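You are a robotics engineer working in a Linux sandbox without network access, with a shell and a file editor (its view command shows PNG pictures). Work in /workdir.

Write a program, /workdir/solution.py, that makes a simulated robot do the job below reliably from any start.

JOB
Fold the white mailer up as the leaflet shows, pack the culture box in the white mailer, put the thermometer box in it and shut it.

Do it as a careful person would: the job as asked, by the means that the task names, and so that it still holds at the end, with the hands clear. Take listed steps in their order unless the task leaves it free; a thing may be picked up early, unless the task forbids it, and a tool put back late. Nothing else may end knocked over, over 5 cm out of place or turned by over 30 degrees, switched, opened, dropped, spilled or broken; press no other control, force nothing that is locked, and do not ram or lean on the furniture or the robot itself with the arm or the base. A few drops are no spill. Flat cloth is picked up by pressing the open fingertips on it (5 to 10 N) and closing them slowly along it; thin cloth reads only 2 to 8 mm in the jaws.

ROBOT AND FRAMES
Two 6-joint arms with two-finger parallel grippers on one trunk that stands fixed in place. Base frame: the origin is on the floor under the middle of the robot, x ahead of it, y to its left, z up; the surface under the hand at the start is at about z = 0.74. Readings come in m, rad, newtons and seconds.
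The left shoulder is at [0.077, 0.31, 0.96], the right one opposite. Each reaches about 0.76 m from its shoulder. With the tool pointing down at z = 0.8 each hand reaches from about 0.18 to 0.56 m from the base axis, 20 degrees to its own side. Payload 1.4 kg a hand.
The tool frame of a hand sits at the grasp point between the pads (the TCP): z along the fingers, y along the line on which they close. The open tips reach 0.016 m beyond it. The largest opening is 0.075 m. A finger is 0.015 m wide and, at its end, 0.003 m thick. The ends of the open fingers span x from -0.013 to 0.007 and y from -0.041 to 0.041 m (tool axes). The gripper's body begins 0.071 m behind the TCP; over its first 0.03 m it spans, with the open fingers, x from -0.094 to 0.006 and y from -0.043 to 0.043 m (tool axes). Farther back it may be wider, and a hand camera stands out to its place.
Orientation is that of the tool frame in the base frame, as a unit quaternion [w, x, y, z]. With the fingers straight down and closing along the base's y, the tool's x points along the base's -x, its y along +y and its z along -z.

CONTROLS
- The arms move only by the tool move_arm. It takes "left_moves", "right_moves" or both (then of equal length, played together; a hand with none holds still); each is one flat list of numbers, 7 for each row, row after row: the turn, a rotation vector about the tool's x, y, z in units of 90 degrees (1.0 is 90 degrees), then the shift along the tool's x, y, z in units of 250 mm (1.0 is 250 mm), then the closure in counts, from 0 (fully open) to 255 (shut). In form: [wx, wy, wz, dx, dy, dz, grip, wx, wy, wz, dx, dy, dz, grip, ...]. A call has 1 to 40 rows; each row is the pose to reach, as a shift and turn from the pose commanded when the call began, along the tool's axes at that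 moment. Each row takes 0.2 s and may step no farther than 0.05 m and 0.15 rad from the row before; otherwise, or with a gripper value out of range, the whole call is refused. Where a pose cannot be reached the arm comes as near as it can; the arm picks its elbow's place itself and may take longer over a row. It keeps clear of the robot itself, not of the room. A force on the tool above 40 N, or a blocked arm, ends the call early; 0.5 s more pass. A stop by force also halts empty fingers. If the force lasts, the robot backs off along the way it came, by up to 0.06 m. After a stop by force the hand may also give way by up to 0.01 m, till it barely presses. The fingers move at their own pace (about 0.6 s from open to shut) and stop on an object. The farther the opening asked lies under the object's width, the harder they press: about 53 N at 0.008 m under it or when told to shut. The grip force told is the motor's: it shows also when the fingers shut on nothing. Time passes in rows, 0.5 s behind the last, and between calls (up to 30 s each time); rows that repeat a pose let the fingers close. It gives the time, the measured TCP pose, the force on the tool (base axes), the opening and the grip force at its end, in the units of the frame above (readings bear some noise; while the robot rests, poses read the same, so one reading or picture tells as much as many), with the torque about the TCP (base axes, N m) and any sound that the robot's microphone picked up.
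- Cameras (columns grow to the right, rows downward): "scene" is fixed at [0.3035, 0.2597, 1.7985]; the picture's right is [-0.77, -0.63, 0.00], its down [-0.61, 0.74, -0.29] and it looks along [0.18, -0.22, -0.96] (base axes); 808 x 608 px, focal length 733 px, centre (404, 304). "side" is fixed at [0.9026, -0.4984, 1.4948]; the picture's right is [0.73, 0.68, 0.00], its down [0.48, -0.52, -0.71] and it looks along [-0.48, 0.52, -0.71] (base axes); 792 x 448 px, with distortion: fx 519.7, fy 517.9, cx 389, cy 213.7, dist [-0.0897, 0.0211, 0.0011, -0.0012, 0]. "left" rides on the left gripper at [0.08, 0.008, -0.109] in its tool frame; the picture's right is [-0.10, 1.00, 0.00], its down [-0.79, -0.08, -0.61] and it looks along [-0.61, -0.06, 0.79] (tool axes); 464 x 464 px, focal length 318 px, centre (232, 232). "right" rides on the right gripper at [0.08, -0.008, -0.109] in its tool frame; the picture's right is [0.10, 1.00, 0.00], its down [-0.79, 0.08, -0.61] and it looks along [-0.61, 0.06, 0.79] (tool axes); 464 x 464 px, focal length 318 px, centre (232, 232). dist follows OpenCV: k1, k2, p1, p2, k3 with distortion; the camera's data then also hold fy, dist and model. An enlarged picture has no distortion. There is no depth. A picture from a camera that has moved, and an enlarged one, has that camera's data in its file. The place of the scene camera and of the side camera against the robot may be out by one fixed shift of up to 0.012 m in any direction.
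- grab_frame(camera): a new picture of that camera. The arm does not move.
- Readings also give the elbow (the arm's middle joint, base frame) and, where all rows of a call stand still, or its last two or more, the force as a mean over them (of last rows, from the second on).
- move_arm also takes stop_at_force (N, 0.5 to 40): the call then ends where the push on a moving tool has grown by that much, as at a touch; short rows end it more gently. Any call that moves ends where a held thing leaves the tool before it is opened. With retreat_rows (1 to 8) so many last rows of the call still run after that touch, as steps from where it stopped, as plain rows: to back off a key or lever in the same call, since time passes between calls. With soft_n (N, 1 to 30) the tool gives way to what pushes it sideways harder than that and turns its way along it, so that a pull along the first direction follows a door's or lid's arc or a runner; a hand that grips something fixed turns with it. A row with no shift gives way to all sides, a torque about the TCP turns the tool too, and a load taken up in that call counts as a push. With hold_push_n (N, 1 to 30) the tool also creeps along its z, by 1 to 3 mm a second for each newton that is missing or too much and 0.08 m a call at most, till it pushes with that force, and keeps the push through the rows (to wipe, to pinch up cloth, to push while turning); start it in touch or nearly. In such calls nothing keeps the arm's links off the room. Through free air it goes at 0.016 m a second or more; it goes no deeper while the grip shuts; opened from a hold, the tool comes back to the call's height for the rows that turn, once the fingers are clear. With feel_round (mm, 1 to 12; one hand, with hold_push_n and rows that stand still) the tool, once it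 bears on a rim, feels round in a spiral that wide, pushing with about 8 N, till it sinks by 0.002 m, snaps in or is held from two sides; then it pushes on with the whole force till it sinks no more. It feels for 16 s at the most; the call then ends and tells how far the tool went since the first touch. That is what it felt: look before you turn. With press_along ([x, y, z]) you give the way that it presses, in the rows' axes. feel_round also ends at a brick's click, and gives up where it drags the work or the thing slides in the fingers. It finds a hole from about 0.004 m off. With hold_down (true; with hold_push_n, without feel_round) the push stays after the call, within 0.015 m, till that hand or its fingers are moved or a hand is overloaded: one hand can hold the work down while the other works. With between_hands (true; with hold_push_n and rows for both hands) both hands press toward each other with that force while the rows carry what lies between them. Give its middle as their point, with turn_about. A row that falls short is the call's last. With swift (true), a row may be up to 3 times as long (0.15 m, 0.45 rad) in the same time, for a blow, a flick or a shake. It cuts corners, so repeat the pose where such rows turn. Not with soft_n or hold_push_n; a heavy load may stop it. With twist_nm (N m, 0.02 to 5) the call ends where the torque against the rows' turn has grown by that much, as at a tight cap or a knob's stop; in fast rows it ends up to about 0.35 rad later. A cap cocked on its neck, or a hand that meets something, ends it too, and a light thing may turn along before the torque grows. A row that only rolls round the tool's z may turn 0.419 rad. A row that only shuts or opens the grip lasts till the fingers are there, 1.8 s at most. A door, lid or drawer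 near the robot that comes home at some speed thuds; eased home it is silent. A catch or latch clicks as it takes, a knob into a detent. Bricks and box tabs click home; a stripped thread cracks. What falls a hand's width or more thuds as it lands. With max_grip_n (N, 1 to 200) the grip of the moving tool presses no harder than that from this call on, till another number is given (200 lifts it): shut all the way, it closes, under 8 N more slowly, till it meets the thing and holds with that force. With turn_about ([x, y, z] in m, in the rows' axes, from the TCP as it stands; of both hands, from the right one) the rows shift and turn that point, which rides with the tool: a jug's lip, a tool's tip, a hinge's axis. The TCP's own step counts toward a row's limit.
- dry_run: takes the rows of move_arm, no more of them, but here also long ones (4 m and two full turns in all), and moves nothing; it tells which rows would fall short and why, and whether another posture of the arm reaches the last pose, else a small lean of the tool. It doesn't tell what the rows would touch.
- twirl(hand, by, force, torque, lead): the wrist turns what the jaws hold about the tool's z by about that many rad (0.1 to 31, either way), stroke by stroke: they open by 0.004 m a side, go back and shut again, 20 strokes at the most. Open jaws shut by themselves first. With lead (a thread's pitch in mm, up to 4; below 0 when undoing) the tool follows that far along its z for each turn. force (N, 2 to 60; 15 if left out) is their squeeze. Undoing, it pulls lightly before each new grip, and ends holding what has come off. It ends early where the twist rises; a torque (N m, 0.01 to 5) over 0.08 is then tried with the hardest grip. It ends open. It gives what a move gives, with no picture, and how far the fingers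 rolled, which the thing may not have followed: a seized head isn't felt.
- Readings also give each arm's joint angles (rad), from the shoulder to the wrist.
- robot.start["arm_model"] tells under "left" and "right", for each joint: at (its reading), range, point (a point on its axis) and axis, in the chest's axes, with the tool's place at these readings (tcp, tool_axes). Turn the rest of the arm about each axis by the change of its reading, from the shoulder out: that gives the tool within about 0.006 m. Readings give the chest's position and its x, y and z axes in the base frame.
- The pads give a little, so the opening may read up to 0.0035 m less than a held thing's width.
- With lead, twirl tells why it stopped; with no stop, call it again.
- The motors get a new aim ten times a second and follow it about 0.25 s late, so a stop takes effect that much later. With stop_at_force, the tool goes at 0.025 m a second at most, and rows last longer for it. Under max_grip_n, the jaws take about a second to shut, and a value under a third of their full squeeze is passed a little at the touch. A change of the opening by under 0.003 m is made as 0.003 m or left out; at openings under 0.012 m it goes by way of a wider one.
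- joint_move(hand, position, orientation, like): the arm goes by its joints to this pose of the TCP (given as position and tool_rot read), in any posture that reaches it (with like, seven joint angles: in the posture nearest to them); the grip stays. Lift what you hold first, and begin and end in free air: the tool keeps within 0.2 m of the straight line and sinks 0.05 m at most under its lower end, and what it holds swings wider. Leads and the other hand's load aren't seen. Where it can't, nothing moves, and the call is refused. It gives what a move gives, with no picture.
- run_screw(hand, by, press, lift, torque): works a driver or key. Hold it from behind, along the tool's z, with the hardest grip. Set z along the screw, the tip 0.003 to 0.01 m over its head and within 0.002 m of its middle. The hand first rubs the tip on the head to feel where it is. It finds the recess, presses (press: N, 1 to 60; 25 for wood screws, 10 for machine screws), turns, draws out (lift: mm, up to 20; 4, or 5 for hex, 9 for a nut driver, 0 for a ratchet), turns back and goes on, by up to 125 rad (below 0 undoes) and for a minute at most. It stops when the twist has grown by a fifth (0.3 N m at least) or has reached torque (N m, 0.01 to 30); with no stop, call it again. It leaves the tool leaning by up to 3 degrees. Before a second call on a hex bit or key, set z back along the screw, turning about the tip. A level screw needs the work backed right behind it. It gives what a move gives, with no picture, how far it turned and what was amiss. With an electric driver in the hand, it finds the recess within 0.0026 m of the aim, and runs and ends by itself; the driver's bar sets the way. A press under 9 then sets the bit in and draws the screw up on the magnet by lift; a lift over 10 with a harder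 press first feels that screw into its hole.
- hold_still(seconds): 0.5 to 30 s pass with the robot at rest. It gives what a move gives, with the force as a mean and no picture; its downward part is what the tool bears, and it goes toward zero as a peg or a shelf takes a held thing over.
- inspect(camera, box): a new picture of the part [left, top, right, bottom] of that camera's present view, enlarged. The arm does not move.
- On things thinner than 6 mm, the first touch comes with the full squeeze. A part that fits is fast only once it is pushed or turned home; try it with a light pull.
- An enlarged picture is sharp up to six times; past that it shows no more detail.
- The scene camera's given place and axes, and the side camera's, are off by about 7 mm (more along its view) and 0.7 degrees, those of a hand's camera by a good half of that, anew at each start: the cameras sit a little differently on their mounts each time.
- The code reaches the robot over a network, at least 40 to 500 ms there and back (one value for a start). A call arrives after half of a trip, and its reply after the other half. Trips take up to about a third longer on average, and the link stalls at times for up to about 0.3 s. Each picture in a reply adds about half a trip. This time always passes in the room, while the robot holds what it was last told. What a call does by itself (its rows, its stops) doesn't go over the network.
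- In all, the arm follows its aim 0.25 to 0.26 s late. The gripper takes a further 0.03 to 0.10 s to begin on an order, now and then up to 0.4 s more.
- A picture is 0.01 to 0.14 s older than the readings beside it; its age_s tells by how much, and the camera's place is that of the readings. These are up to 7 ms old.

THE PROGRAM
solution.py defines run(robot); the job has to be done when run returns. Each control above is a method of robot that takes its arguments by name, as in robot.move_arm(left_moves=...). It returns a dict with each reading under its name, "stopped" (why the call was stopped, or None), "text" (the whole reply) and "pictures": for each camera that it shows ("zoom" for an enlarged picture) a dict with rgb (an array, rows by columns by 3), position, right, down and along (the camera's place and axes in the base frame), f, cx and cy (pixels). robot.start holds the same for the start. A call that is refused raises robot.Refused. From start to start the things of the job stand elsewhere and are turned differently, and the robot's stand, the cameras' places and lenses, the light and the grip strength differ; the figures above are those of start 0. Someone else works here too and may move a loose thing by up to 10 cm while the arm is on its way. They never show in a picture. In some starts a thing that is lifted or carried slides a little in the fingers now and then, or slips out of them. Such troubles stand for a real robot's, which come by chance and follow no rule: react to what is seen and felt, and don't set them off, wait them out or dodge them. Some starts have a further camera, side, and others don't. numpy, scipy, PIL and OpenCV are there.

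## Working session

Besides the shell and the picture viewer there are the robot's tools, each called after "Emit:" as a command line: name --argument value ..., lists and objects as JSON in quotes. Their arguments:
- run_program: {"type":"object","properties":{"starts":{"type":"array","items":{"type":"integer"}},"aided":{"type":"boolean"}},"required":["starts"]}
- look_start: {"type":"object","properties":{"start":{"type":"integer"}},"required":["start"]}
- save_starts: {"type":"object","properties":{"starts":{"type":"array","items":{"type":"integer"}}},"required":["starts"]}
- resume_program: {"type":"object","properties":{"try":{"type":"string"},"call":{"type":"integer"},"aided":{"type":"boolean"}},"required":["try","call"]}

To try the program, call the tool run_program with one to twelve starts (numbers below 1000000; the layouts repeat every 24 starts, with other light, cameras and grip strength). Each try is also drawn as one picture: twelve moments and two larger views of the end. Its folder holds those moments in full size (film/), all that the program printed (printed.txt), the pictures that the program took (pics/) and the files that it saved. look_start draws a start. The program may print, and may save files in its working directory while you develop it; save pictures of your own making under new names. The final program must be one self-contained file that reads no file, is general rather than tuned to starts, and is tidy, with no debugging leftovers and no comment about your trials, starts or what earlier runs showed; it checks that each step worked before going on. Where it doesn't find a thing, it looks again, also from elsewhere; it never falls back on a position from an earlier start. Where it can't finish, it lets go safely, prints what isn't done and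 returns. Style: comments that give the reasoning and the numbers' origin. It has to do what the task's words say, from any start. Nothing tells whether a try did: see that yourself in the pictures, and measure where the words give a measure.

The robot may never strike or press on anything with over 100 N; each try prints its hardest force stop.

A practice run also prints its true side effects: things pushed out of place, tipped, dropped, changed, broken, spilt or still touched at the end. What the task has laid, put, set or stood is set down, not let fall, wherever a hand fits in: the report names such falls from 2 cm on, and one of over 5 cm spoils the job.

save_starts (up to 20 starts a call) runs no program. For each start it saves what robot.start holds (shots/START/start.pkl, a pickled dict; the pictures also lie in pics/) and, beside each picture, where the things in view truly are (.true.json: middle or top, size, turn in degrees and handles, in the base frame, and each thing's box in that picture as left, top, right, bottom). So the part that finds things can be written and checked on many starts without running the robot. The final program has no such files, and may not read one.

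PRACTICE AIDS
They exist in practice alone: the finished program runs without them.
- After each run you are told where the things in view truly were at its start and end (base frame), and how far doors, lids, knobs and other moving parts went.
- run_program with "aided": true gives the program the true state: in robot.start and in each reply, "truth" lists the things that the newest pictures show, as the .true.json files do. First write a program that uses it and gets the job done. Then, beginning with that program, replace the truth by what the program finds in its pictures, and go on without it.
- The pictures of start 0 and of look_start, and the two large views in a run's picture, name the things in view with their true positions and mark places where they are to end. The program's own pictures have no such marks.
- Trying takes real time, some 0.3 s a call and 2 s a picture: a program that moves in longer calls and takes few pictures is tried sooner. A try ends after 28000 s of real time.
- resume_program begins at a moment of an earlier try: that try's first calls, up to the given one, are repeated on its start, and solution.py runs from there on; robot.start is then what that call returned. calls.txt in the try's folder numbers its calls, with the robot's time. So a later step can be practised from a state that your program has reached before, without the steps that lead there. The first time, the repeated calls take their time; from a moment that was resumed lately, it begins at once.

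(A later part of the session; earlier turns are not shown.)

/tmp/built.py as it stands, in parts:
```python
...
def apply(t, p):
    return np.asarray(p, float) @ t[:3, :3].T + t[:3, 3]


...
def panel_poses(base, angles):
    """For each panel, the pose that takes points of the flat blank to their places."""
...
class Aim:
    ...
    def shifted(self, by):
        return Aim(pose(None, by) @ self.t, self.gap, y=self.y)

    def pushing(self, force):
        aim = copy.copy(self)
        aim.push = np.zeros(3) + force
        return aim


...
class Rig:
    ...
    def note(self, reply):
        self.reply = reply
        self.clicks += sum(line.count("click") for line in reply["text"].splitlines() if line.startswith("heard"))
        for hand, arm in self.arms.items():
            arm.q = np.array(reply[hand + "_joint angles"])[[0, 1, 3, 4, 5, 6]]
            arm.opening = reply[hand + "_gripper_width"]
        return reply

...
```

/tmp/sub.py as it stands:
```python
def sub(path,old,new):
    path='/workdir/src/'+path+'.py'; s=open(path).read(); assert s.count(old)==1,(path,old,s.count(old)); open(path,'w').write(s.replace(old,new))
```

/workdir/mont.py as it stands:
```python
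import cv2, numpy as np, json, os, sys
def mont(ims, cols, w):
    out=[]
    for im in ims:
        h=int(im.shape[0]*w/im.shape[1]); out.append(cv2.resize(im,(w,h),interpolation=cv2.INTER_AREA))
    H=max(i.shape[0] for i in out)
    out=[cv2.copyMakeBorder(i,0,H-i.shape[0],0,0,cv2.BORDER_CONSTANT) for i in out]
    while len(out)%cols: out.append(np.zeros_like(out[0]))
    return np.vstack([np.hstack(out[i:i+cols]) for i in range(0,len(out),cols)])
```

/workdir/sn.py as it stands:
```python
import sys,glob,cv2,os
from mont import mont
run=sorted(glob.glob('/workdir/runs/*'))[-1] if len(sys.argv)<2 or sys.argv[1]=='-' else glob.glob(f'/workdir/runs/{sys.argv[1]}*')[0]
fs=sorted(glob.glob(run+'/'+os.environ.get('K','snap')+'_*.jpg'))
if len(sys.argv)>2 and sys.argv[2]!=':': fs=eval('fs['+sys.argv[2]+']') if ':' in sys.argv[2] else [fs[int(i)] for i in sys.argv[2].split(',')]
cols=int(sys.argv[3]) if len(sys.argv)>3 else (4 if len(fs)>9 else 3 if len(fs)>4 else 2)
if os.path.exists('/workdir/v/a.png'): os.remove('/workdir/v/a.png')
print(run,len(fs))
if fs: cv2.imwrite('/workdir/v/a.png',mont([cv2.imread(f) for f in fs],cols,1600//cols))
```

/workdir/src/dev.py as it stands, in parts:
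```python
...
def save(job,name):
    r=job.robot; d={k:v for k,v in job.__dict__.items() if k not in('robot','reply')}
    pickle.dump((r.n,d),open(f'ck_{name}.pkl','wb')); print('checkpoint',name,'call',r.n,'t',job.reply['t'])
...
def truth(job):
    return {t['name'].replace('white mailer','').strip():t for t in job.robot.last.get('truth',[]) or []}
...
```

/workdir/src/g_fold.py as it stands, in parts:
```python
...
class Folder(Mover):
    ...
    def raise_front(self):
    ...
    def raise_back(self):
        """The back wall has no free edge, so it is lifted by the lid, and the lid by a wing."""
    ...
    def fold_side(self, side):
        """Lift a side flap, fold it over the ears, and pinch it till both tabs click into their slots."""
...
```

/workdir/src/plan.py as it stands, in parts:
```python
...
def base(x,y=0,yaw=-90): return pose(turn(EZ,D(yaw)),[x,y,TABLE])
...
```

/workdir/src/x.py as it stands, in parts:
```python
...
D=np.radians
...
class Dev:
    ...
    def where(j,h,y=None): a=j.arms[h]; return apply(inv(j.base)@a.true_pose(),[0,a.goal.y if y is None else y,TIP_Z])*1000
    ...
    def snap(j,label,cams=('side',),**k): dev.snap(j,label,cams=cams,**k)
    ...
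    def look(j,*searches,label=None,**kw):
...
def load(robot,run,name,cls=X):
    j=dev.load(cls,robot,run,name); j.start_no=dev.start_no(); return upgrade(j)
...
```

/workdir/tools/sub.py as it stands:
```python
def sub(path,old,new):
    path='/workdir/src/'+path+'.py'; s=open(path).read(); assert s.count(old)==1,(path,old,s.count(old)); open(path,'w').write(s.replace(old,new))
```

Emit:
resume_program --try "075_start4" --call 411 --aided true

```text
start 4: the program ran to its end; ended at 855 s after 35 calls; force stops 0; side effects: kit box front is still touched; kit box right side is still touched; kit box right inner is still touched; picture: runs/076_start4/film.png
truly, at the start (base frame, m): white mailer middle [0.393, -0.146, 0.741], turned -117.0 degrees; culture box middle [0.284, 0.206, 0.749], turned 45.0 degrees; white mailer inside top [0.397, -0.148, 0.743], turned -117.0 degrees; thermometer box middle [0.409, -0.464, 0.749], turned 26.0 degrees; white mailer right inner wall middle [0.299, -0.327, 0.741], turned to 0.0 degrees (shut 90.0, open 0.0); white mailer right wall top middle [0.315, -0.297, 0.741], turned to 0.0 degrees (shut 90.0, open 0.0); white mailer right back ear middle [0.416, -0.301, 0.741], turned to 0.0 degrees (shut 90.0, open 0.0); white mailer right outer wall middle [0.331, -0.266, 0.741], turned to 0.0 degrees (shut 90.0, open 0.0); white mailer left front ear middle [0.371, 0.009, 0.741], turned to -0.0 degrees (shut 90.0, open 0.0); white mailer right lid wing middle [0.505, -0.334, 0.741], turned to 0.0 degrees (shut 90.0, open 0.0); white mailer front wall middle [0.311, -0.103, 0.741], turned to 0.0 degrees (shut 90.0, open 0.0); white mailer right front ear middle [0.253, -0.217, 0.741], turned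 to -0.0 degrees (shut 90.0, open 0.0); white mailer left outer wall middle [0.456, -0.026, 0.741], turned to 0.0 degrees (shut 90.0, open 0.0); white mailer back wall middle [0.476, -0.189, 0.741], turned to -0.0 degrees (shut 90.0, open 0.0); white mailer left wall top middle [0.472, 0.005, 0.741], turned to 0.0 degrees (shut 90.0, open 0.0); white mailer left inner wall middle [0.487, 0.035, 0.741], turned to 0.0 degrees (shut 90.0, open 0.0)
truly, at the end (base frame, m): white mailer middle [0.37, 0.0, 0.741], turned -87.0 degrees; culture box middle [0.353, 0.421, 0.749], turned 0.0 degrees; white mailer inside top [0.374, 0.0, 0.743], turned -87.0 degrees; thermometer box middle [0.49, -0.497, 0.749], turned 28.0 degrees; white mailer right front ear middle [0.342, -0.102, 0.771], turned to 90.0 degrees (shut 90.0, open 0.0); white mailer right inner wall middle [0.376, -0.097, 0.777], turned to 118.7 degrees (shut 90.0, open 0.0); white mailer right outer wall middle [0.376, -0.103, 0.773], turned to 90.4 degrees (shut 90.0, open 0.0); white mailer right wall top middle [0.376, -0.1, 0.806], turned to 60.9 degrees (shut 90.0, open 0.0); white mailer left front ear middle [0.331, 0.097, 0.771], turned to 90.3 degrees (shut 90.0, open 0.0); white mailer front wall middle [0.309, -0.004, 0.773], turned to 90.7 degrees (shut 90.0, open 0.0); white mailer right back ear middle [0.414, -0.098, 0.775], turned to 90.0 degrees (shut 90.0, open 0.0); white mailer left outer wall middle [0.362, 0.135, 0.742], turned to 0.4 degrees (shut 90.0, open 0.0); white mailer left back ear middle [0.402, 0.104, 0.775], turned to 85.3 degrees (shut 90.0, open 0.0); white mailer right lid wing middle [0.444, -0.109, 0.866], turned to 24.6 degrees (shut 90.0, open 0.0); white mailer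 left wall top middle [0.36, 0.169, 0.742], turned to -0.3 degrees (shut 90.0, open 0.0); white mailer back wall middle [0.436, 0.004, 0.773], turned to 82.5 degrees (shut 90.0, open 0.0)
truly, parts that move: white mailer right inner wall turns from 90 (shut) to 0 (open) degrees: 0 at the start, 0 to 120.2 on the way, 118.7 at the end; white mailer right wall top turns from 90 (shut) to 0 (open) degrees: 0 at the start, 0 to 68.4 on the way, 60.9 at the end; white mailer right back ear turns from 90 (shut) to 0 (open) degrees: 0 at the start, 0 to 97 on the way, 90 at the end; white mailer right outer wall turns from 90 (shut) to 0 (open) degrees: 0 at the start, -0.1 to 90.9 on the way, 90.4 at the end; white mailer left front ear turns from 90 (shut) to 0 (open) degrees: -0 at the start, -0 to 90.4 on the way, 90.3 at the end; white mailer right lid wing turns from 90 (shut) to 0 (open) degrees: 0 at the start, 0 to 25 on the way, 24.6 at the end; white mailer front wall turns from 90 (shut) to 0 (open) degrees: 0 at the start, 0 to 92.2 on the way, 90.7 at the end; white mailer right front ear turns from 90 (shut) to 0 (open) degrees: -0 at the start, -0 to 108.1 on the way, 90 at the end
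holding l [-51.8 -64.3  18.4] miss [-3.8 -2.8 -3.6] F [-1.2 -2.4 24.2] w 2.3 55.2
checkpoint over call 436 t 839.2
over 89.0 58.7 100.9 tab [75.   7.6] tip [ 92.7 -13.3  29.9] tilt -0.6 F [ 2.8 -1.   1.2] w 24.3 4.3 clicks 0
pinched 90.4 59.4 120.1 tab [97.   2.9] tip [100.  -13.9  28.9] tilt -0.0 F [-1.7  2.4 -3.2] w 8.4 37.0 clicks 0
eased 90.4 59.4 120.2 tab [97.1  2.9] tip [ 99.6 -14.5  28.6] tilt 0.0 F [-2.4  2.8 -1.3] w 8.4 36.8 clicks 0
tilt4 90.4 60.9 118.8 tab [97.1  2.7] tip [100.2 -14.2  29.4] tilt 2.6 F [ 4.8 -2.3  3.4] w 8.7 39.4 clicks 0
hard4 90.4 60.8 118.8 tab [97.   2.7] tip [100.1 -13.5  29.6] tilt 2.6 F [ 4.4 -1.3 -0.1] w 8.7 39.8 clicks 0
eased4 90.4 61.0 118.7 tab [97.1  2.7] tip [100.3 -14.1  29.5] tilt 3.1 F [ 3.6 -0.8  1.8] w 9.1 14.0 clicks 0
slid4 90.4 61.2 118.4 tab [97.   2.7] tip [100.8 -14.2  23.7] tilt 3.6 F [ 1.7 -0.3 18.4] w 9.9 12.0 clicks 0
tilt8 90.4 61.4 118.2 tab [97.   2.7] tip [101.6 -14.4  23.7] tilt 6.8 F [ 4.2 -0.8 -3.3] w 11.8 13.8 clicks 0
hard8 90.4 60.6 119.0 tab [97.   2.7] tip [100.5 -13.   25.6] tilt 6.7 F [11.3 -3.7  2.9] w 11.0 55.0 clicks 0
eased8 90.4 60.6 119.0 tab [97.   2.7] tip [100.9 -13.5  25.6] tilt 6.8 F [ 4.8 -0.  -2.5] w 11.4 12.6 clicks 0
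slid8 90.4 60.9 118.8 tab [97.1  2.7] tip [101.5 -15.2  22.1] tilt 6.9 F [ 2.1  0.5 16.6] w 12.2 12.1 clicks 0
```

```bash
cd /workdir && python - <<'E'
import sys; sys.path.insert(0,'/workdir/tools')
from sub import sub
sub('g_fold','''((90, 16, 27), near, (40, 30, 0), 20, (1, 0, 6)), ((90, 45, 27), near, (36, 37, 0), 48, (1, 0, 6.5)),
                    ((89, 90, 27), near, (29, 52, 0), 48, (0.5, 0, 6.5)), ((89, 92, 31), (190, -18, -1), (29, 54, 0), 50, 4), over]''','''((90, 16, 27), near, (40, 30, 0), 20, (1, 0, 6)), ((90, 45, 27), near, (36, 37, 0), 48, (1.5, 0, 7.5)),
                    ((90, 70, 27), near, (32, 45, 0), 48, (3, 0, 11)), ((90, 92, 27), near, (29, 52, 0), 48, (5, 0, 13)),
                    ((89, 92, 31), (195, -18, -1), (29, 54, 0), 50, 4), over]''')
sub('g_fold','(183, -18, -1)','(185, -18, -1)')
E
cat >> src/x.py <<'E'
def tab(j,label,side=1):
    T=dev.truth(j); w='right' if side>0 else 'left'
    try: o,t,i=[T[w+n]['now'] for n in(' outer wall',' wall top',' inner wall')]
    except KeyError: print(label,'no truth'); return
    p=panel_poses(np.eye(4),{('outer',1):D(o),('top',1):D(t),('inner',1):D(i)})[('inner',1)]
    h=HAND_AT[side]
    print(label,o,t,i,'back',T.get('back wall',{}).get('now'),'tab',1000*apply(p,[.238,0,.0015])[[0,2]],'tip',j.where(h,0),'F',j.base[:3,:3].T@np.array(j.reply[h+'_force']),'w',round(j.reply[h+'_gripper_width']*1000,1),j.reply[h+'_grip_force'],'clicks',j.clicks)
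E
cat > solution.py <<'E'
import sys; sys.path.insert(0,'/workdir/src')
from x import *
class Y(X):
    def trace(j,h,axes):
        if axes[2,0]>.9 or axes[2,2]<0: super().trace(h,axes)
    def latch_side(j,side):
        dev.save(j,'over'); hand=HAND_AT[side]; arm=j.arms[hand]
        tab(j,'over')
        shut=j.at(side,(100,-18,25),(26,90,0))
        arm.grip_limit=200
        j.go(hand,shut.pushing(3*EZ),rest=4); tab(j,'pinched')
        arm.grip_limit=10
        j.go(hand,shut,rest=3); tab(j,'eased')
        for d in (3,7):
            if j.clicks<2: j.go(hand,shut.shifted(-.001*d*EZ).pushing(-13*EZ),step=.008); tab(j,f'slid')
def run(robot):
    j=load(robot,'075','cracked',Y); j.verbose=True; j.watch=('right outer wall','right wall top','right inner wall','back wall'); j.fold_side(1)
E
```

```text
(no output)
```

Emit:
resume_program --try "075_start4" --call 411 --aided true

```text
start 4: the program ran to its end; ended at 846 s after 29 calls; force stops 0; side effects: kit box front is still touched; kit box right side is still touched; kit box right inner is still touched; picture: runs/077_start4/film.png
truly, at the start (base frame, m): white mailer middle [0.393, -0.146, 0.741], turned -117.0 degrees; culture box middle [0.284, 0.206, 0.749], turned 45.0 degrees; white mailer inside top [0.397, -0.148, 0.743], turned -117.0 degrees; thermometer box middle [0.409, -0.464, 0.749], turned 26.0 degrees; white mailer right inner wall middle [0.299, -0.327, 0.741], turned to 0.0 degrees (shut 90.0, open 0.0); white mailer right wall top middle [0.315, -0.297, 0.741], turned to 0.0 degrees (shut 90.0, open 0.0); white mailer right back ear middle [0.416, -0.301, 0.741], turned to 0.0 degrees (shut 90.0, open 0.0); white mailer right outer wall middle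 [0.331, -0.266, 0.741], turned to 0.0 degrees (shut 90.0, open 0.0); white mailer left front ear middle [0.371, 0.009, 0.741], turned to -0.0 degrees (shut 90.0, open 0.0); white mailer right lid wing middle [0.505, -0.334, 0.741], turned to 0.0 degrees (shut 90.0, open 0.0); white mailer front wall middle [0.311, -0.103, 0.741], turned to 0.0 degrees (shut 90.0, open 0.0); white mailer right front ear middle [0.253, -0.217, 0.741], turned to -0.0 degrees (shut 90.0, open 0.0); white mailer left outer wall middle [0.456, -0.026, 0.741], turned to 0.0 degrees (shut 90.0, open 0.0); white mailer back wall middle [0.476, -0.189, 0.741], turned to -0.0 degrees (shut 90.0, open 0.0); white mailer left wall top middle [0.472, 0.005, 0.741], turned to 0.0 degrees (shut 90.0, open 0.0); white mailer left inner wall middle [0.487, 0.035, 0.741], turned to 0.0 degrees (shut 90.0, open 0.0)
truly, at the end (base frame, m): white mailer middle [0.37, 0.0, 0.741], turned -87.0 degrees; culture box middle [0.353, 0.421, 0.749], turned 0.0 degrees; white mailer inside top [0.374, 0.0, 0.743], turned -87.0 degrees; thermometer box middle [0.49, -0.497, 0.749], turned 28.0 degrees; white mailer right front ear middle [0.342, -0.102, 0.771], turned to 89.9 degrees (shut 90.0, open 0.0); white mailer right inner wall middle [0.375, -0.097, 0.777], turned to 121.0 degrees (shut 90.0, open 0.0); white mailer right outer wall middle [0.376, -0.103, 0.773], turned to 90.4 degrees (shut 90.0, open 0.0); white mailer right wall top middle [0.376, -0.1, 0.806], turned to 58.5 degrees (shut 90.0, open 0.0); white mailer left front ear middle [0.33, 0.097, 0.771], turned to 90.3 degrees (shut 90.0, open 0.0); white mailer front wall middle [0.309, -0.004, 0.773], turned to 90.5 degrees (shut 90.0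, open 0.0); white mailer right back ear middle [0.414, -0.098, 0.775], turned to 90.0 degrees (shut 90.0, open 0.0); white mailer left outer wall middle [0.362, 0.134, 0.742], turned to 0.0 degrees (shut 90.0, open 0.0); white mailer left back ear middle [0.402, 0.104, 0.775], turned to 85.3 degrees (shut 90.0, open 0.0); white mailer right lid wing middle [0.445, -0.11, 0.866], turned to 24.5 degrees (shut 90.0, open 0.0); white mailer left wall top middle [0.36, 0.169, 0.742], turned to -0.3 degrees (shut 90.0, open 0.0); white mailer back wall middle [0.436, 0.003, 0.773], turned to 82.1 degrees (shut 90.0, open 0.0)
truly, parts that move: white mailer right inner wall turns from 90 (shut) to 0 (open) degrees: 0 at the start, 0 to 122.3 on the way, 121 at the end; white mailer right wall top turns from 90 (shut) to 0 (open) degrees: 0 at the start, 0 to 67.8 on the way, 58.5 at the end; white mailer right back ear turns from 90 (shut) to 0 (open) degrees: 0 at the start, 0 to 95.6 on the way, 90 at the end; white mailer right outer wall turns from 90 (shut) to 0 (open) degrees: 0 at the start, 0 to 90.8 on the way, 90.4 at the end; white mailer left front ear turns from 90 (shut) to 0 (open) degrees: -0 at the start, -0 to 90.3 on the way, 90.3 at the end; white mailer right lid wing turns from 90 (shut) to 0 (open) degrees: 0 at the start, 0 to 24.5 on the way, 24.5 at the end; white mailer front wall turns from 90 (shut) to 0 (open) degrees: 0 at the start, 0 to 90.5 on the way, 90.5 at the end; white mailer right front ear turns from 90 (shut) to 0 (open) degrees: -0 at the start, -0 to 102.2 on the way, 89.9 at the end
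holding l [-52.4 -64.4  18.5] miss [-4.4 -2.9 -3.5] F [-0.8 -1.7 22.9] w 2.3 54.8
    row=31.0 rwt=9.9 riw=29.6 bw=83.0 @0.37,-0.001,-87 push [-1.7 -0.1  1.3] miss [-0.9 -1.8 -0.8] F [-0.3 -1.9  2.3]
    row=42.7 rwt=9.6 riw=28.9 bw=83.0 @0.37,-0.001,-87 push [-1.7  0.   1.5] miss [-0.9 -0.5 -0.8] F [ 0.4 -2.4  3.6]
    row=57.3 rwt=6.7 riw=23.4 bw=82.6 @0.37,-0.001,-87 push [-1.6  0.1  1.8] miss [-1.9 -0.9 -2.3] F [ 0.6 -2.   2.2]
    row=75.3 rwt=3.8 riw=18.5 bw=78.4 @0.37,0.0,-87 push [-1.5  0.2  2.5] miss [-2.4 -3.5  0.2] F [-0.2 -1.6  1.7]
    row=88.8 rwt=3.1 riw=17.5 bw=78.4 @0.37,0.0,-87 push [-1.2  0.4  2.7] miss [-4.9 -2.8  0.5] F [-0.7 -1.   2.9]
    row=90.7 rwt=19.4 riw=29.2 bw=78.3 @0.37,0.0,-87 push [0.5 0.3 5.9] miss [-1.6 -2.1  0.7] F [0.9 4.5 7.2]
    row=90.8 rwt=33.2 riw=30.6 bw=78.3 @0.37,0.0,-87 push [0.9 0.4 6.5] miss [ 0.7 -1.8  0.8] F [ 1.3 -1.2  6.8]
    row=90.7 rwt=50.5 riw=30.8 bw=78.3 @0.37,0.0,-87 push [1.  0.5 7. ] miss [ 3.7 -1.7  1.6] F [-0.3 -0.1  6.4]
    row=90.5 rwt=55.7 riw=30.8 bw=78.4 @0.37,0.0,-87 push [1.1 0.2 7.6] miss [ 1.4 -1.8  0.1] F [1.8 0.7 3.3]
    row=89.5 rwt=67.8 riw=32.5 bw=79.1 @0.37,0.0,-87 push [1.7 0.3 9.5] miss [-0.1 -2.5  0.8] F [1.5 1.1 5.2]
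    row=90.4 rwt=59.7 riw=72.5 bw=79.3 @0.37,0.0,-87 push [ 3.2  0.5 10.9] miss [-0.1 -1.9  3.6] F [ 3.9  1.7 10.3]
    row=87.8 rwt=59.3 riw=76.7 bw=79.5 @0.37,0.0,-87 push [-1.3  0.2  2.5] miss [-4.1  0.5  1.6] F [1.7 0.5 4.1]
    row=87.6 rwt=60.4 riw=72.0 bw=79.6 @0.37,0.0,-87 push [0.4 0.6 1.2] miss [-0.9  1.8 -1.8] F [2.1 2.4 1.1]
    row=87.6 rwt=60.4 riw=72.5 bw=79.6 @0.37,0.0,-87 push [1.  0.7 1.5] miss [-1.1  2.  -1.6] F [3.1 2.6 1.5]
checkpoint over call 436 t 839.8
over 89.0 55.1 103.6 back 80.1 tab [74.3  8.3] tip [ 92.9 -13.9  30.3] F [ 2.9 -0.5  3.1] w 24.3 7.7 clicks 0
pinched 90.4 57.0 122.3 back 81.2 tab [96.9  3.1] tip [ 99.8 -13.9  29.5] F [-1.8  1.8 -2. ] w 8.4 42.6 clicks 0
eased 90.4 57.2 122.2 back 81.8 tab [97.   3.1] tip [100.1 -14.4  29.2] F [-1.4  3.   0.5] w 8.4 42.1 clicks 0
slid 90.4 58.1 121.4 back 82.0 tab [97.  3.] tip [100.4 -15.3  29. ] F [ 1.4 -4.3 25. ] w 8.4 42.4 clicks 0
slid 90.4 58.5 121.0 back 82.1 tab [97.  3.] tip [100.9 -15.9  27.6] F [ 1.1 -3.6 26.6] w 8.4 42.8 clicks 0
```

```bash
cd /workdir; grep -n "look\|While\|STOP" runs/074_start4/printed.txt | cut -c1-200; cat > solution.py <<'E'
import sys; sys.path.insert(0,'/workdir/src')
from x import *
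def run(robot):
    j=load(robot,'074','laid'); j.raise_front(); j.look(("front",0,110),(("front ear",1),-60,20),(("front ear",-1),-60,20)); dev.save(j,'front')
    j.verbose=True; j.watch=('back wall','lid','front wall','right back ear','right lid wing'); j.raise_back()
    j.look(("back", 0, 110), ("lid", -20, 40), (("wing", 1), 0, 45))
E
```

```text
23:look 11 | 0.98 moved -0,0,0.0 
26:look 12 | 0.98 moved -1,1,-0.1 front=18
27:look 13 | 0.98 moved 2,5,2.5 front=87 feR=-39 feL=-39
29:look 14 | 0.94 moved 0,1,0.4 
31:look 15 | 0.93 moved 1,2,-0.2 wR=20
32:look 16 | 0.94 moved -2,5,2.8 back=35 wR=24
33:look 17 | 0.95 moved 1,0,-0.1 back=82 beR=-12 beL=-12
36:look 18 | 0.95 moved 0,-1,0.1 back=71 feR=89 beR=83
38:look 19 | 0.93 moved -0,-0,-0.0 back=68 feL=90 beL=85
41:look 20 | 0.92 moved -1,-1,-0.1 back=84
43:look 21 | 0.92 moved 2,2,-0.3 iR=11
46:look 22 | 0.88 moved 3,-4,-1.4 oR=50 tR=45(32!) iR=68 feR=92
49:call 468 STOPPED stopped in row 4 (right hand): the force on the tool passed its limit at 51 N (the readings are from after the stop); the commanded pose is now the measured one
50:While folding a side wall: stopped in row 4 (right hand): the force on the tool passed its limit at 51 N (the readings are from after the stop); the commanded pose is now the measured one
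51:look 23 | 0.89 moved -33,7,1.8 oR=47(51!) tR=39(7!) iR=71 feR=94(90!)
53:look 24 | 0.88 moved -3,2,0.8 oR=48(51!) tR=34(7!) iR=76(70!) feR=93(90!)
56:call 508 STOPPED stopped in row 1 (right hand): the arm was blocked; the commanded pose is now the measured one
57:While folding a side wall: stopped in row 1 (right hand): the arm was blocked; the commanded pose is now the measured one
58:look 25 | 0.82 moved -1,-25,34.6 back=63 oR=89(51!) tR=65(7!) iR=111(50!) feR=88 feL=93(72!)
59:STOPPED in folding the side walls : folding a side wall did not come right in 3 tries ['fold_sides:111', 'fold:85', 'step:55', 'need:138']
```

Emit:
resume_program --try "074_start4" --call 139 --aided true

```text
start 4: the program ran to its end; ended at 497 s after 101 calls; force stops 0; side effects: none; picture: runs/078_start4/film.png
truly, at the start (base frame, m): white mailer middle [0.393, -0.146, 0.741], turned -117.0 degrees; culture box middle [0.284, 0.206, 0.749], turned 45.0 degrees; white mailer inside top [0.397, -0.148, 0.743], turned -117.0 degrees; thermometer box middle [0.409, -0.464, 0.749], turned 26.0 degrees; white mailer right inner wall middle [0.299, -0.327, 0.741], turned to 0.0 degrees (shut 90.0, open 0.0); white mailer right wall top middle [0.315, -0.297, 0.741], turned to 0.0 degrees (shut 90.0, open 0.0); white mailer right back ear middle [0.416, -0.301, 0.741], turned to 0.0 degrees (shut 90.0, open 0.0); white mailer right outer wall middle [0.331, -0.266, 0.741], turned to 0.0 degrees (shut 90.0, open 0.0); white mailer left front ear middle [0.371, 0.009, 0.741], turned to -0.0 degrees (shut 90.0, open 0.0); white mailer right lid wing middle [0.505, -0.334, 0.741], turned to 0.0 degrees (shut 90.0, open 0.0); white mailer front wall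 middle [0.311, -0.103, 0.741], turned to 0.0 degrees (shut 90.0, open 0.0); white mailer right front ear middle [0.253, -0.217, 0.741], turned to -0.0 degrees (shut 90.0, open 0.0); white mailer left outer wall middle [0.456, -0.026, 0.741], turned to 0.0 degrees (shut 90.0, open 0.0); white mailer back wall middle [0.476, -0.189, 0.741], turned to -0.0 degrees (shut 90.0, open 0.0); white mailer left wall top middle [0.472, 0.005, 0.741], turned to 0.0 degrees (shut 90.0, open 0.0); white mailer left inner wall middle [0.487, 0.035, 0.741], turned to 0.0 degrees (shut 90.0, open 0.0)
truly, at the end (base frame, m): white mailer middle [0.377, 0.004, 0.741], turned -83.0 degrees; culture box middle [0.353, 0.421, 0.749], turned 0.0 degrees; white mailer inside top [0.38, 0.005, 0.743], turned -83.0 degrees; thermometer box middle [0.49, -0.497, 0.749], turned 28.0 degrees; white mailer right lid wing middle [0.457, -0.1, 0.866], turned to 20.2 degrees (shut 90.0, open 0.0); white mailer left lid wing middle [0.436, 0.128, 0.865], turned to 0.0 degrees (shut 90.0, open 0.0); white mailer left inner wall middle [0.351, 0.207, 0.742], turned to 0.3 degrees (shut 90.0, open 0.0); white mailer right inner wall middle [0.402, -0.198, 0.742], turned to 0.0 degrees (shut 90.0, open 0.0); white mailer right front ear middle [0.312, -0.126, 0.771], turned to -37.8 degrees (shut 90.0, open 0.0); white mailer left wall top middle [0.355, 0.173, 0.742], turned to -0.3 degrees (shut 90.0, open 0.0); white mailer left front ear middle [0.282, 0.115, 0.771], turned to -37.8 degrees (shut 90.0, open 0.0); white mailer right wall top middle [0.398, -0.164, 0.742], turned to -0.1 degrees (shut 90.0, open 0.0); white mailer left outer wall middle [0.36, 0.138, 0.742], turned to 0.0 degrees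 (shut 90.0, open 0.0); white mailer right outer wall middle [0.393, -0.13, 0.742], turned to 0.0 degrees (shut 90.0, open 0.0); white mailer left back ear middle [0.432, 0.139, 0.771], turned to -14.7 degrees (shut 90.0, open 0.0); white mailer right back ear middle [0.463, -0.112, 0.771], turned to -14.3 degrees (shut 90.0, open 0.0)
truly, parts that move: white mailer right inner wall turns from 90 (shut) to 0 (open) degrees: 0 at the start, 0 to 0 on the way, 0 at the end; white mailer right wall top turns from 90 (shut) to 0 (open) degrees: 0 at the start, -0.1 to 0 on the way, -0.1 at the end; white mailer right back ear turns from 90 (shut) to 0 (open) degrees: 0 at the start, -29.6 to 0.3 on the way, -14.3 at the end; white mailer right outer wall turns from 90 (shut) to 0 (open) degrees: 0 at the start, 0 to 0.1 on the way, 0 at the end; white mailer left front ear turns from 90 (shut) to 0 (open) degrees: -0 at the start, -76.7 to -0 on the way, -37.8 at the end; white mailer right lid wing turns from 90 (shut) to 0 (open) degrees: 0 at the start, 0 to 47.5 on the way, 20.2 at the end; white mailer front wall turns from 90 (shut) to 0 (open) degrees: 0 at the start, 0 to 160.8 on the way, 86.6 at the end; white mailer right front ear turns from 90 (shut) to 0 (open) degrees: -0 at the start, -76.7 to -0 on the way, -37.8 at the end
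 bw=12.6 l=5.1 fw=87.1 rbe=0.3 rlw=36.6 @0.376,0.004,-84 push [-1.   1.   1.8] miss [ 4.5 -4.2 -8.6] F [-4.7 -1.7  4.8]
    bw=13.7 l=5.8 fw=87.1 rbe=0.3 rlw=36.5 @0.376,0.004,-83 push [-1.5  1.3  2.5] miss [ 3.8 -3.8 -6. ] F [-3.3 -0.1  4.3]
    bw=34.0 l=6.9 fw=87.1 rbe=0.3 rlw=31.6 @0.378,0.006,-82 push [-1.9  1.6  3. ] miss [ 7.3  6.9 -0.6] F [-2.9  1.5  0.2]
    bw=55.5 l=6.9 fw=87.1 rbe=0.3 rlw=21.2 @0.378,0.006,-82 push [-2.5  0.9  3.1] miss [-0.2 11.6  4.3] F [-1.   0.9 -1.5]
    bw=70.7 l=6.8 fw=87.1 rbe=0.3 rlw=21.1 @0.378,0.006,-82 push [-2.1 -0.4  3.6] miss [-1.1  6.7  1.6] F [-1.  -1.4 -1.5]
    bw=85.9 l=4.5 fw=87.1 rbe=0.3 rlw=21.1 @0.378,0.006,-82 push [-2.2 -1.   3.1] miss [-3.3 -2.7  3.9] F [-3.  -0.1  6.5]
    bw=85.9 l=4.5 fw=87.1 rbe=0.3 rlw=21.1 @0.378,0.006,-82 push [-1.7 -0.8  2.4] miss [-3.3 -2.7  3.9] F [-2.1  0.5  4. ]
    bw=40.7 l=0.8 fw=? rbe=0.3 rlw=22.4 @0.378,0.006,-82 push [ 0.  -0.   0.5] miss [ 0.6  2.  -1.3] F [ 0.5 -0.1  1.6]
    bw=55.2 l=0.8 fw=? rbe=0.3 rlw=21.2 @0.378,0.006,-82 push [ 0.1 -0.4  1.9] miss [1.9 4.2 0.5] F [-0.6 -0.2 -2.2]
    bw=71.0 l=1.3 fw=? rbe=0.3 rlw=21.1 @0.378,0.006,-82 push [-0.1 -0.8  2.4] miss [ 2.  -3.4 -1.6] F [-2.4 -1.9  2.6]
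    bw=86.0 l=1.7 fw=? rbe=0.3 rlw=21.1 @0.378,0.005,-82 push [-0.3 -0.5  3.2] miss [-4.  -3.7  4. ] F [-2.5  0.   6.8]
!! reach -0.01 ('right', 3) of 4 call 225
    bw=98.3 l=1.7 fw=? rbe=0.3 rlw=21.1 @0.376,0.005,-83 push [ 0.4 -0.2  2.9] miss [ 2.4 -6.6  2.5] F [-0.5  2.3  7.4]
!! reach -0.02 ('right', 3) of 4 call 226
    bw=111.5 l=2.4 fw=? rbe=0.3 rlw=21.1 @0.376,0.005,-83 push [0.2 0.5 3. ] miss [ 2.5 -0.5  4.2] F [-0.4  2.7  4.6]
    bw=125.9 l=2.4 fw=? rbe=0.3 rlw=21.1 @0.376,0.005,-83 push [-0.3  0.2  3.3] miss [-0.5  6.8  5.6] F [-0.5  2.3  4.5]
    bw=134.8 l=1.9 fw=? rbe=-0.8 rlw=21.1 @0.376,0.005,-83 push [-0.4 -0.9  3.3] miss [-1.1  7.1 -0.2] F [-0.6  0.7  4.4]
    bw=139.3 l=1.9 fw=? rbe=-4.7 rlw=21.1 @0.376,0.005,-83 push [-0.6 -1.9  8. ] miss [-1.9 10.3 -4.8] F [-0.8 -1.4 10.3]
    bw=143.8 l=1.9 fw=? rbe=-13.2 rlw=21.1 @0.376,0.005,-83 push [-0.8 -2.9 16.2] miss [ -1.6   9.4 -11. ] F [-1.3 -3.8 19. ]
    bw=147.2 l=1.9 fw=? rbe=-21.9 rlw=21.1 @0.376,0.005,-83 push [-1.  -2.6 21.1] miss [ -0.8   9.3 -12.3] F [-2.9 -3.2 24.6]
    bw=149.8 l=1.9 fw=? rbe=-29.6 rlw=21.1 @0.376,0.005,-83 push [-1.1 -2.1 21.8] miss [-0.4 10.2 -9. ] F [-2.9 -2.2 24.2]
!! reach 0.01 ('right', 9) of 22 call 233
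look 4 | 0.91 moved -0,1,1.0 back=83 beR=0(-14!) beL=0(-15!)
```

```bash
cd /workdir && ls runs/074_start4 | grep -v "look_\|box_" ; ls runs/074_start4/film; sed -n 205,280p runs/074_start4/calls.txt | cut -c1-100 | paste - - - - | cut -c1-260; sed -n 27,35p runs/074_start4/printed.txt | cut -c1-200; head -8 runs/078_start4/printed.txt
```

```text
calls.txt
ck_ears.pkl
ck_laid.pkl
ck_survey.pkl
ck_walls.pkl
film
film.png
pics
printed.txt
solution.py
00_0s.png
01_40s.png
02_94s.png
03_130s.png
04_185s.png
05_250s.png
06_381s.png
07_529s.png
08_651s.png
09_761s.png
10_940s.png
11_1009s.png
205 427.1 s move_arm	206 429.9 s move_arm	207 430.1 s inspect	208 430.3 s grab_frame
209 430.5 s grab_frame	210 435.8 s move_arm	211 437.2 s move_arm	212 439.5 s move_arm
213 440.7 s move_arm	214 443.6 s move_arm	215 445.6 s move_arm	216 447.5 s move_arm
217 449.2 s move_arm	218 451.0 s move_arm	219 452.1 s move_arm	220 453.1 s move_arm
221 455.0 s move_arm	222 457.0 s move_arm	223 459.5 s move_arm	224 460.8 s move_arm
225 461.8 s move_arm	226 465.7 s move_arm	227 467.8 s move_arm	228 473.1 s move_arm
229 474.2 s move_arm	230 476.5 s move_arm	231 477.5 s move_arm	232 479.5 s move_arm
233 481.7 s move_arm	234 484.2 s move_arm	235 485.4 s move_arm	236 487.1 s move_arm
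237 488.9 s move_arm	238 490.1 s move_arm	239 491.4 s move_arm	240 492.6 s move_arm
241 493.8 s move_arm	242 494.9 s move_arm	243 496.0 s move_arm	244 501.3 s move_arm
245 502.6 s move_arm	246 505.3 s move_arm	247 507.3 s move_arm	248 511.0 s move_arm
249 511.1 s inspect	250 511.4 s grab_frame	251 511.5 s grab_frame	252 516.7 s move_arm
253 519.2 s move_arm	254 523.2 s move_arm	255 524.3 s move_arm	256 526.6 s move_arm
257 527.6 s move_arm	258 529.1 s move_arm	259 530.7 s move_arm	260 533.0 s move_arm
261 534.9 s move_arm	262 536.3 s move_arm	263 538.0 s move_arm	264 539.4 s move_arm
265 540.6 s move_arm	266 541.9 s move_arm	267 543.2 s move_arm	268 544.4 s move_arm
269 545.5 s move_arm	270 550.9 s move_arm	271 552.1 s move_arm	272 554.8 s move_arm
273 557.2 s move_arm	274 561.0 s move_arm	275 561.1 s inspect	276 561.3 s grab_frame
277 561.5 s grab_frame	278 568.8 s move_arm	279 570.9 s move_arm	280 572.3 s move_arm
look 13 | 0.98 moved 2,5,2.5 front=87 feR=-39 feL=-39
holding l [-49.6 -61.5  21.1] miss [-1.6 -0.  -0.9] F [-0.9 -1.5 -0.2] w 2.3 54.9
look 14 | 0.94 moved 0,1,0.4 
rolled r [ 85.6 191.7  -2. ] miss [ 6.6 -5.3 -5. ] F [ 0.8 -0.3 24.5] w 53.6 4.7
look 15 | 0.93 moved 1,2,-0.2 wR=20
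look 16 | 0.94 moved -2,5,2.8 back=35 wR=24
look 17 | 0.95 moved 1,0,-0.1 back=82 beR=-12 beL=-12
checkpoint walls call 277 t 561.0
holding l [-49.7 -64.4  19. ] miss [-1.7 -2.9 -3. ] F [-0.8 -2.  23.2] w 2.3 55.3
rolled r [ 70.9 -58.    1. ] miss [ 0.9 -7.  -2. ] F [-2.2 -1.3 21.5] w 59.3 9.5
look 1 | 0.98 moved -1,1,-0.0 front=18
look 2 | 0.98 moved 2,6,2.6 front=87 feR=-38 feL=-38
checkpoint front call 184 t 376.8
rolled r [ 85.5 192.5  -2.3] miss [ 6.5 -4.5 -5.3] F [ 1.4 -0.9 24.2] w 54.3 5.6
look 3 | 0.98 moved 1,1,-0.2 wR=19
!! reach -0.07 ('right', 12) of 13 call 203
!! reach -0.08 ('right', 5) of 6 call 204
```

View /workdir/runs/074_start4/look_016.jpg

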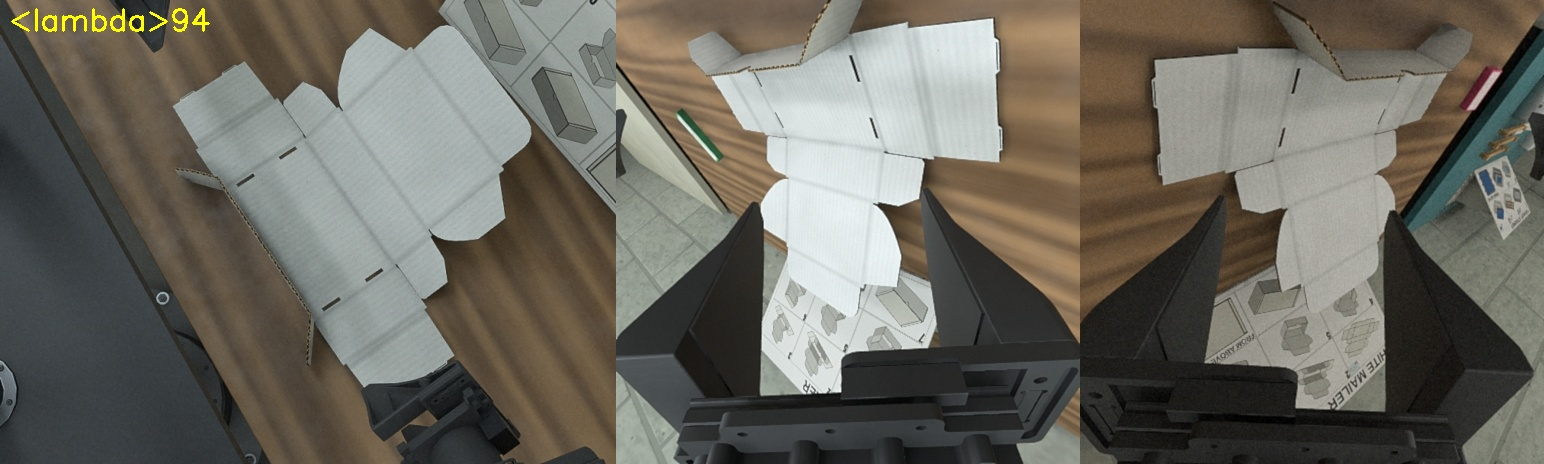

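```bash
cd /workdir && cat src/c_shape.py
```

```text
from c_see import *

# ------------------------------------------------ the mailer, partly folded
NAMES = list(PANELS)


def lineage(name):
    """A panel and those between it and the floor."""
    return [] if name is None else [name] + lineage(PANELS[name][0])


# MOVED[i, j]: crease j carries panel i.
MOVED = np.array([[crease in lineage(name) for crease in CREASES] for name in NAMES])


def blank_map():
    """Which panel covers each square millimetre of the flat blank (-1 for none)."""
    grid = np.stack(np.meshgrid(np.arange(-320, 320), np.arange(-320, 320), indexing="ij"), -1) / 1000 + 0.0005
    labels = np.full(grid.shape[:2], -1)
    for i, name in enumerate(NAMES):
        labels[inside(PANELS[name][3], grid)] = i
    for slot in SLOTS:
        labels[inside(slot, grid)] = -1
    return labels


BLANK_MAP = blank_map()


def panel_under(pts):
    cells = np.clip(np.floor(pts * 1000) + 320, 0, 639).astype(int)
    return BLANK_MAP[cells[..., 0], cells[..., 1]]


def panel_edges(step=0.005):
    """Points on all panels' edges: place, outward normal, panel, and whether the edge is a cut."""
    found = [along_outline(PANELS[name][3], step) + (i,) for i, name in enumerate(NAMES)]
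    found += [along_outline(slot, step) + (0,) for slot in SLOTS]
    pts, out = (np.concatenate([f[k] for f in found]) for k in (0, 1))
    owner = np.concatenate([np.full(len(f[0]), f[2]) for f in found])
    kin = np.array([[PANELS[a][0] == b or PANELS[b][0] == a or a == b for b in NAMES] + [False] for a in NAMES])
    return np.c_[pts, np.zeros(len(pts))], np.c_[out, np.zeros(len(pts))], owner, ~kin[owner, panel_under(pts + 0.002 * out)]


EDGE_AT, EDGE_OUT, EDGE_OWNER, EDGE_CUT = panel_edges()


def board_depth(pic, poses, uv):
    """How deep in the picture the nearest board lies at these pixels (inf for none)."""
    cameras = np.linalg.inv(poses) @ pic.pose
    rays = np.c_[(uv - pic.centre) / pic.f, np.ones(len(uv))] @ cameras[:, :3, :3].transpose(0, 2, 1)
    eyes = cameras[:, None, :3, 3]
    depth = (np.clip(eyes[..., 2], 0, BOARD) - eyes[..., 2]) / (rays[..., 2] + 1e-12)
    hit = panel_under(eyes[..., :2] + depth[..., None] * rays[..., :2]) == np.arange(len(NAMES))[:, None]
    return np.where(hit & (depth > 0), depth, np.inf).min(0)


def expected_steps(pic, base, angles):
    """Where a picture should step from white board to dark: to the table, or to a cut edge,
    which shows the brown flutes. Gives points, pixels, normals towards the dark, and panels."""
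    poses = panel_poses(base, angles)
    poses = np.array([poses[name] for name in NAMES])
    r, eye = poses[EDGE_OWNER, :3, :3], pic.pose[:3, 3]
    middle = np.einsum("nij,nj->ni", r, EDGE_AT + EZ * BOARD / 2) + poses[EDGE_OWNER, :3, 3]
    out = np.einsum("nij,nj->ni", r, EDGE_OUT)
    face = r[:, :, 2] * np.sign(np.sum(r[:, :, 2] * (eye - middle), 1))[:, None]
    near, far = middle + face * BOARD / 2, middle - face * BOARD / 2
    uv, n = picture_normals(pic, near, out - 0.05 * face * np.sign(np.sum(out * (eye - middle), 1))[:, None],
                            np.cross(face, out))
    far_uv = pic.project(far)
    width = np.maximum(np.sum((far_uv - uv) * n, 1), 0)
    within, beyond = board_depth(pic, poses, np.r_[uv - 2.5 * n, uv + (width[:, None] + 2.5) * n]).reshape(2, -1)
    shown = (np.minimum(within, beyond) > (near - eye) @ pic.pose[:3, 2] - 0.006) & pic.usable(uv)
    band = EDGE_CUT & (width > 1.5)
    first = shown & np.isfinite(within) & (band | np.isinf(beyond) & (EDGE_CUT | (width < 1.5)))
    second = shown & band & np.isfinite(beyond)
    third = shown & ~EDGE_CUT & (width >= 1.5) & np.isinf(beyond)
    return (np.r_[near[first], far[second | third]], np.r_[uv[first], far_uv[second | third]],
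            np.r_[n[first], (n * np.where(second, -1, 1)[:, None])[second | third]],
            np.r_[EDGE_OWNER[first], EDGE_OWNER[second | third]])


def step_strength(pic, uv, n, slack=1.5):
    """1 where a clear step to the dark lies within slack pixels, down to 0 where there is none."""
    if not len(uv):
        return np.zeros(0)
    offsets = np.arange(-slack - 1.5, slack + 1.51, 1.0)
    v = sample(pic.blue, uv[:, None] + offsets[None, :, None] * n[:, None])
    return np.clip(((v[:, :-3] - v[:, 3:]) / (v[:, :-3] + 25)).max(1) / 0.2, 0, 1)


def fit_shape(pics, base, angles, give, reaches=(12, 6, 3, 3)):
    """Slide the mailer and turn its creases, each by about its give (rad) at most, till it fits the
    pictures. The first camera is taken as exact; the others, on the hands, may give a little."""
    start = np.array([angles.get(name, 0.0) for name in CREASES])
    a, count = start.copy(), 3 + len(CREASES)
    pics = [copy.copy(pic) for pic in pics]
    sigma = np.r_[0.1, 0.02, 0.02, [give[name] for name in CREASES], np.tile([0.005] * 3 + [0.0015] * 3, len(pics) - 1)]
    given = np.zeros(len(sigma) - count)
    for reach in reaches:
        poses = panel_poses(base, dict(zip(CREASES, a)))
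        pivots = np.array([base[:3, 3]] + [apply(poses[name], PANELS[name][1]) for name in CREASES])
        axes = np.array([EZ] + [poses[name][:3, :3] @ PANELS[name][2] for name in CREASES])
        rows, misses = [np.zeros((0, len(sigma)))], [[]]
        for k, pic in enumerate(pics):
            pts, uv, n, owner = expected_steps(pic, base, dict(zip(CREASES, a)))
            if len(pts) < 10:
                continue
            seen, ok = seek_rim(pic, uv, n, reach)
            ways = np.zeros((len(pts), len(sigma), 3))
            swings = np.cross(axes, pts[:, None] - pivots)
            ways[:, 0], ways[:, 1:3], ways[:, 3:count] = swings[:, 0], base[:3, :2].T, swings[:, 1:] * MOVED[owner][..., None]
            if k:
                own = count + 6 * (k - 1)
                ways[:, own:own + 3] = np.cross(pts[:, None] - pic.pose[:3, 3], pic.pose[:3, :3].T)
                ways[:, own + 3:own + 6] = -pic.pose[:3, :3].T
            rows.append(np.sum((pic.project(pts[:, None] + 1e-4 * ways) - uv[:, None]) * n[:, None], 2)[ok] / 1e-4)
            misses.append(np.sum((seen - uv) * n, 1)[ok])
        j, miss = np.concatenate(rows), np.concatenate(misses)
        scale, x = max(0.7, reach / 4), np.zeros(len(sigma))
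        for _ in range(4):
            # Points on one edge err together, so each counts as if it were 3 times less sure.
            w = 1 / (1 + ((miss - j @ x) / scale) ** 2) / (3 * scale) ** 2
            x = np.linalg.solve(j.T @ (w[:, None] * j) + np.diag(sigma ** -2),
                                j.T @ (w * miss) + np.r_[0, 0, 0, start - a, -given] / sigma ** 2)
        base, a, given = slid(base, x), a + x[3:count], given + x[count:]
        for pic, v in zip(pics[1:], x[count:].reshape(-1, 6)):
            pic.pose = pic.pose @ twist(v)
    return Shape(pics, base, dict(zip(CREASES, a)))


class Shape:
    """A pose of the mailer with its creases' angles, and how well the pictures bear it out."""

    def __init__(self, pics, base, angles, slack=1.5):
        self.pics, self.base, self.angles = pics, base, angles
        steps = [expected_steps(pic, base, angles) for pic in pics]
        self.owner = np.concatenate([s[3] for s in steps])
        self.strength = np.concatenate([step_strength(pic, s[1], s[2], slack) for pic, s in zip(pics, steps)])
        self.score = np.sum(self.strength - 0.5)

    def share(self, *names):
        """The share of these panels' edges (of all, if none is named) that the pictures show."""
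        mine = np.isin(self.owner, [NAMES.index(name) for name in names or NAMES])
        return self.strength[mine].sum() / max(mine.sum(), 5)

    def searched(self, give, crease, low, high):
        """The best fit with one crease anywhere between two angles (degrees)."""
        tried = np.radians(np.arange(low, high + 1, 1.5 if crease in ("back", "lid") else 3))
        scores = np.array([Shape(self.pics, self.base, {**self.angles, crease: a}, 3).score for a in tried])
        padded = np.r_[-np.inf, scores, -np.inf]
        peaks = sorted(np.flatnonzero((scores >= padded[:-2]) & (scores > padded[2:])), key=lambda i: -scores[i])
        fits = [fit_shape(self.pics, self.base, {**self.angles, crease: tried[i]}, give) for i in peaks[:2]]
        return max([self] + fits, key=lambda shape: shape.score)
```

```bash
cd /workdir && cat > solution.py <<'E'
import sys; sys.path.insert(0,'/workdir/src')
from x import *
def run(robot):
    j=load(robot,'074','laid'); j.note(robot.start); j.note(j.robot.hold_still(seconds=.5))
    j.snap('a',('scene','right','left'),r=.22); print(j.where('right',0),j.where('left',0))
E
```

```text
(no output)
```

Emit:
resume_program --try "074_start4" --call 225 --aided true

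```text
start 4: the program ran to its end; ended at 464 s after 4 calls; force stops 0; side effects: kit box is still touched; kit box lid is still touched; picture: runs/079_start4/film.png
truly, at the start (base frame, m): white mailer middle [0.393, -0.146, 0.741], turned -117.0 degrees; culture box middle [0.284, 0.206, 0.749], turned 45.0 degrees; white mailer inside top [0.397, -0.148, 0.743], turned -117.0 degrees; thermometer box middle [0.409, -0.464, 0.749], turned 26.0 degrees; white mailer right inner wall middle [0.299, -0.327, 0.741], turned to 0.0 degrees (shut 90.0, open 0.0); white mailer right wall top middle [0.315, -0.297, 0.741], turned to 0.0 degrees (shut 90.0, open 0.0); white mailer right back ear middle [0.416, -0.301, 0.741], turned to 0.0 degrees (shut 90.0, open 0.0); white mailer right outer wall middle [0.331, -0.266, 0.741], turned to 0.0 degrees (shut 90.0, open 0.0); white mailer left front ear middle [0.371, 0.009, 0.741], turned to -0.0 degrees (shut 90.0, open 0.0); white mailer right lid wing middle [0.505, -0.334, 0.741], turned to 0.0 degrees (shut 90.0, open 0.0); white mailer front wall middle [0.311, -0.103, 0.741], turned to 0.0 degrees (shut 90.0, open 0.0); white mailer right front ear middle [0.253, -0.217, 0.741], turned to -0.0 degrees (shut 90.0, open 0.0); white mailer left outer wall middle [0.456, -0.026, 0.741], turned to 0.0 degrees (shut 90.0, open 0.0); white mailer back wall middle [0.476, -0.189, 0.741], turned to -0.0 degrees (shut 90.0, open 0.0); white mailer left wall top middle [0.472, 0.005, 0.741], turned to 0.0 degrees (shut 90.0, open 0.0); white mailer left inner wall middle [0.487, 0.035, 0.741], turned to 0.0 degrees (shut 90.0, open 0.0)
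truly, at the end (base frame, m): white mailer middle [0.367, 0.002, 0.741], turned -87.0 degrees; culture box middle [0.353, 0.421, 0.749], turned 0.0 degrees; white mailer inside top [0.371, 0.003, 0.743], turned -87.0 degrees; thermometer box middle [0.49, -0.497, 0.749], turned 28.0 degrees; white mailer right lid wing middle [0.434, -0.107, 0.865], turned to 24.7 degrees (shut 90.0, open 0.0); white mailer front wall middle [0.305, -0.001, 0.773], turned to 87.5 degrees (shut 90.0, open 0.0); white mailer right back ear middle [0.44, -0.121, 0.772], turned to 0.3 degrees (shut 90.0, open 0.0); white mailer left outer wall middle [0.359, 0.137, 0.742], turned to 0.0 degrees (shut 90.0, open 0.0); white mailer back wall middle [0.432, 0.006, 0.773], turned to 83.6 degrees (shut 90.0, open 0.0); white mailer left front ear middle [0.28, 0.119, 0.771], turned to -38.7 degrees (shut 90.0, open 0.0); white mailer lid middle [0.437, 0.006, 0.864], turned to 5.3 degrees (shut 90.0, open 0.0); white mailer left back ear middle [0.425, 0.133, 0.772], turned to 0.1 degrees (shut 90.0, open 0.0); white mailer right outer wall middle [0.375, -0.132, 0.742], turned to 0.0 degrees (shut 90.0, open 0.0); white mailer left wall top middle [0.357, 0.172, 0.742], turned to 0.0 degrees (shut 90.0, open 0.0); white mailer right wall top middle [0.378, -0.167, 0.742], turned to -0.1 degrees (shut 90.0, open 0.0); white mailer left lid wing middle [0.43, 0.122, 0.865], turned to 0.0 degrees (shut 90.0, open 0.0)
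truly, parts that move: white mailer right inner wall turns from 90 (shut) to 0 (open) degrees: 0 at the start, 0 to 0 on the way, 0 at the end; white mailer right wall top turns from 90 (shut) to 0 (open) degrees: 0 at the start, -0.1 to 0 on the way, -0.1 at the end; white mailer right back ear turns from 90 (shut) to 0 (open) degrees: 0 at the start, 0 to 0.3 on the way, 0.3 at the end; white mailer right outer wall turns from 90 (shut) to 0 (open) degrees: 0 at the start, 0 to 0.1 on the way, 0 at the end; white mailer left front ear turns from 90 (shut) to 0 (open) degrees: -0 at the start, -77.5 to -0 on the way, -38.7 at the end; white mailer right lid wing turns from 90 (shut) to 0 (open) degrees: 0 at the start, 0 to 51 on the way, 24.7 at the end; white mailer front wall turns from 90 (shut) to 0 (open) degrees: 0 at the start, 0 to 161 on the way, 87.5 at the end; white mailer right front ear turns from 90 (shut) to 0 (open) degrees: -0 at the start, -77.5 to -0 on the way, -38.7 at the end
a | ([0.367, 0.002, 0.741], -87.0, 0) bw=84 fw=88 lfe=-39 l=5 rlw=25
[96.4 73.  90.5] [-45.4 -22.4  -4.2]
```

```bash
cd /workdir && python sn.py - : 3
```

```text
/workdir/runs/079_start4 3
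```

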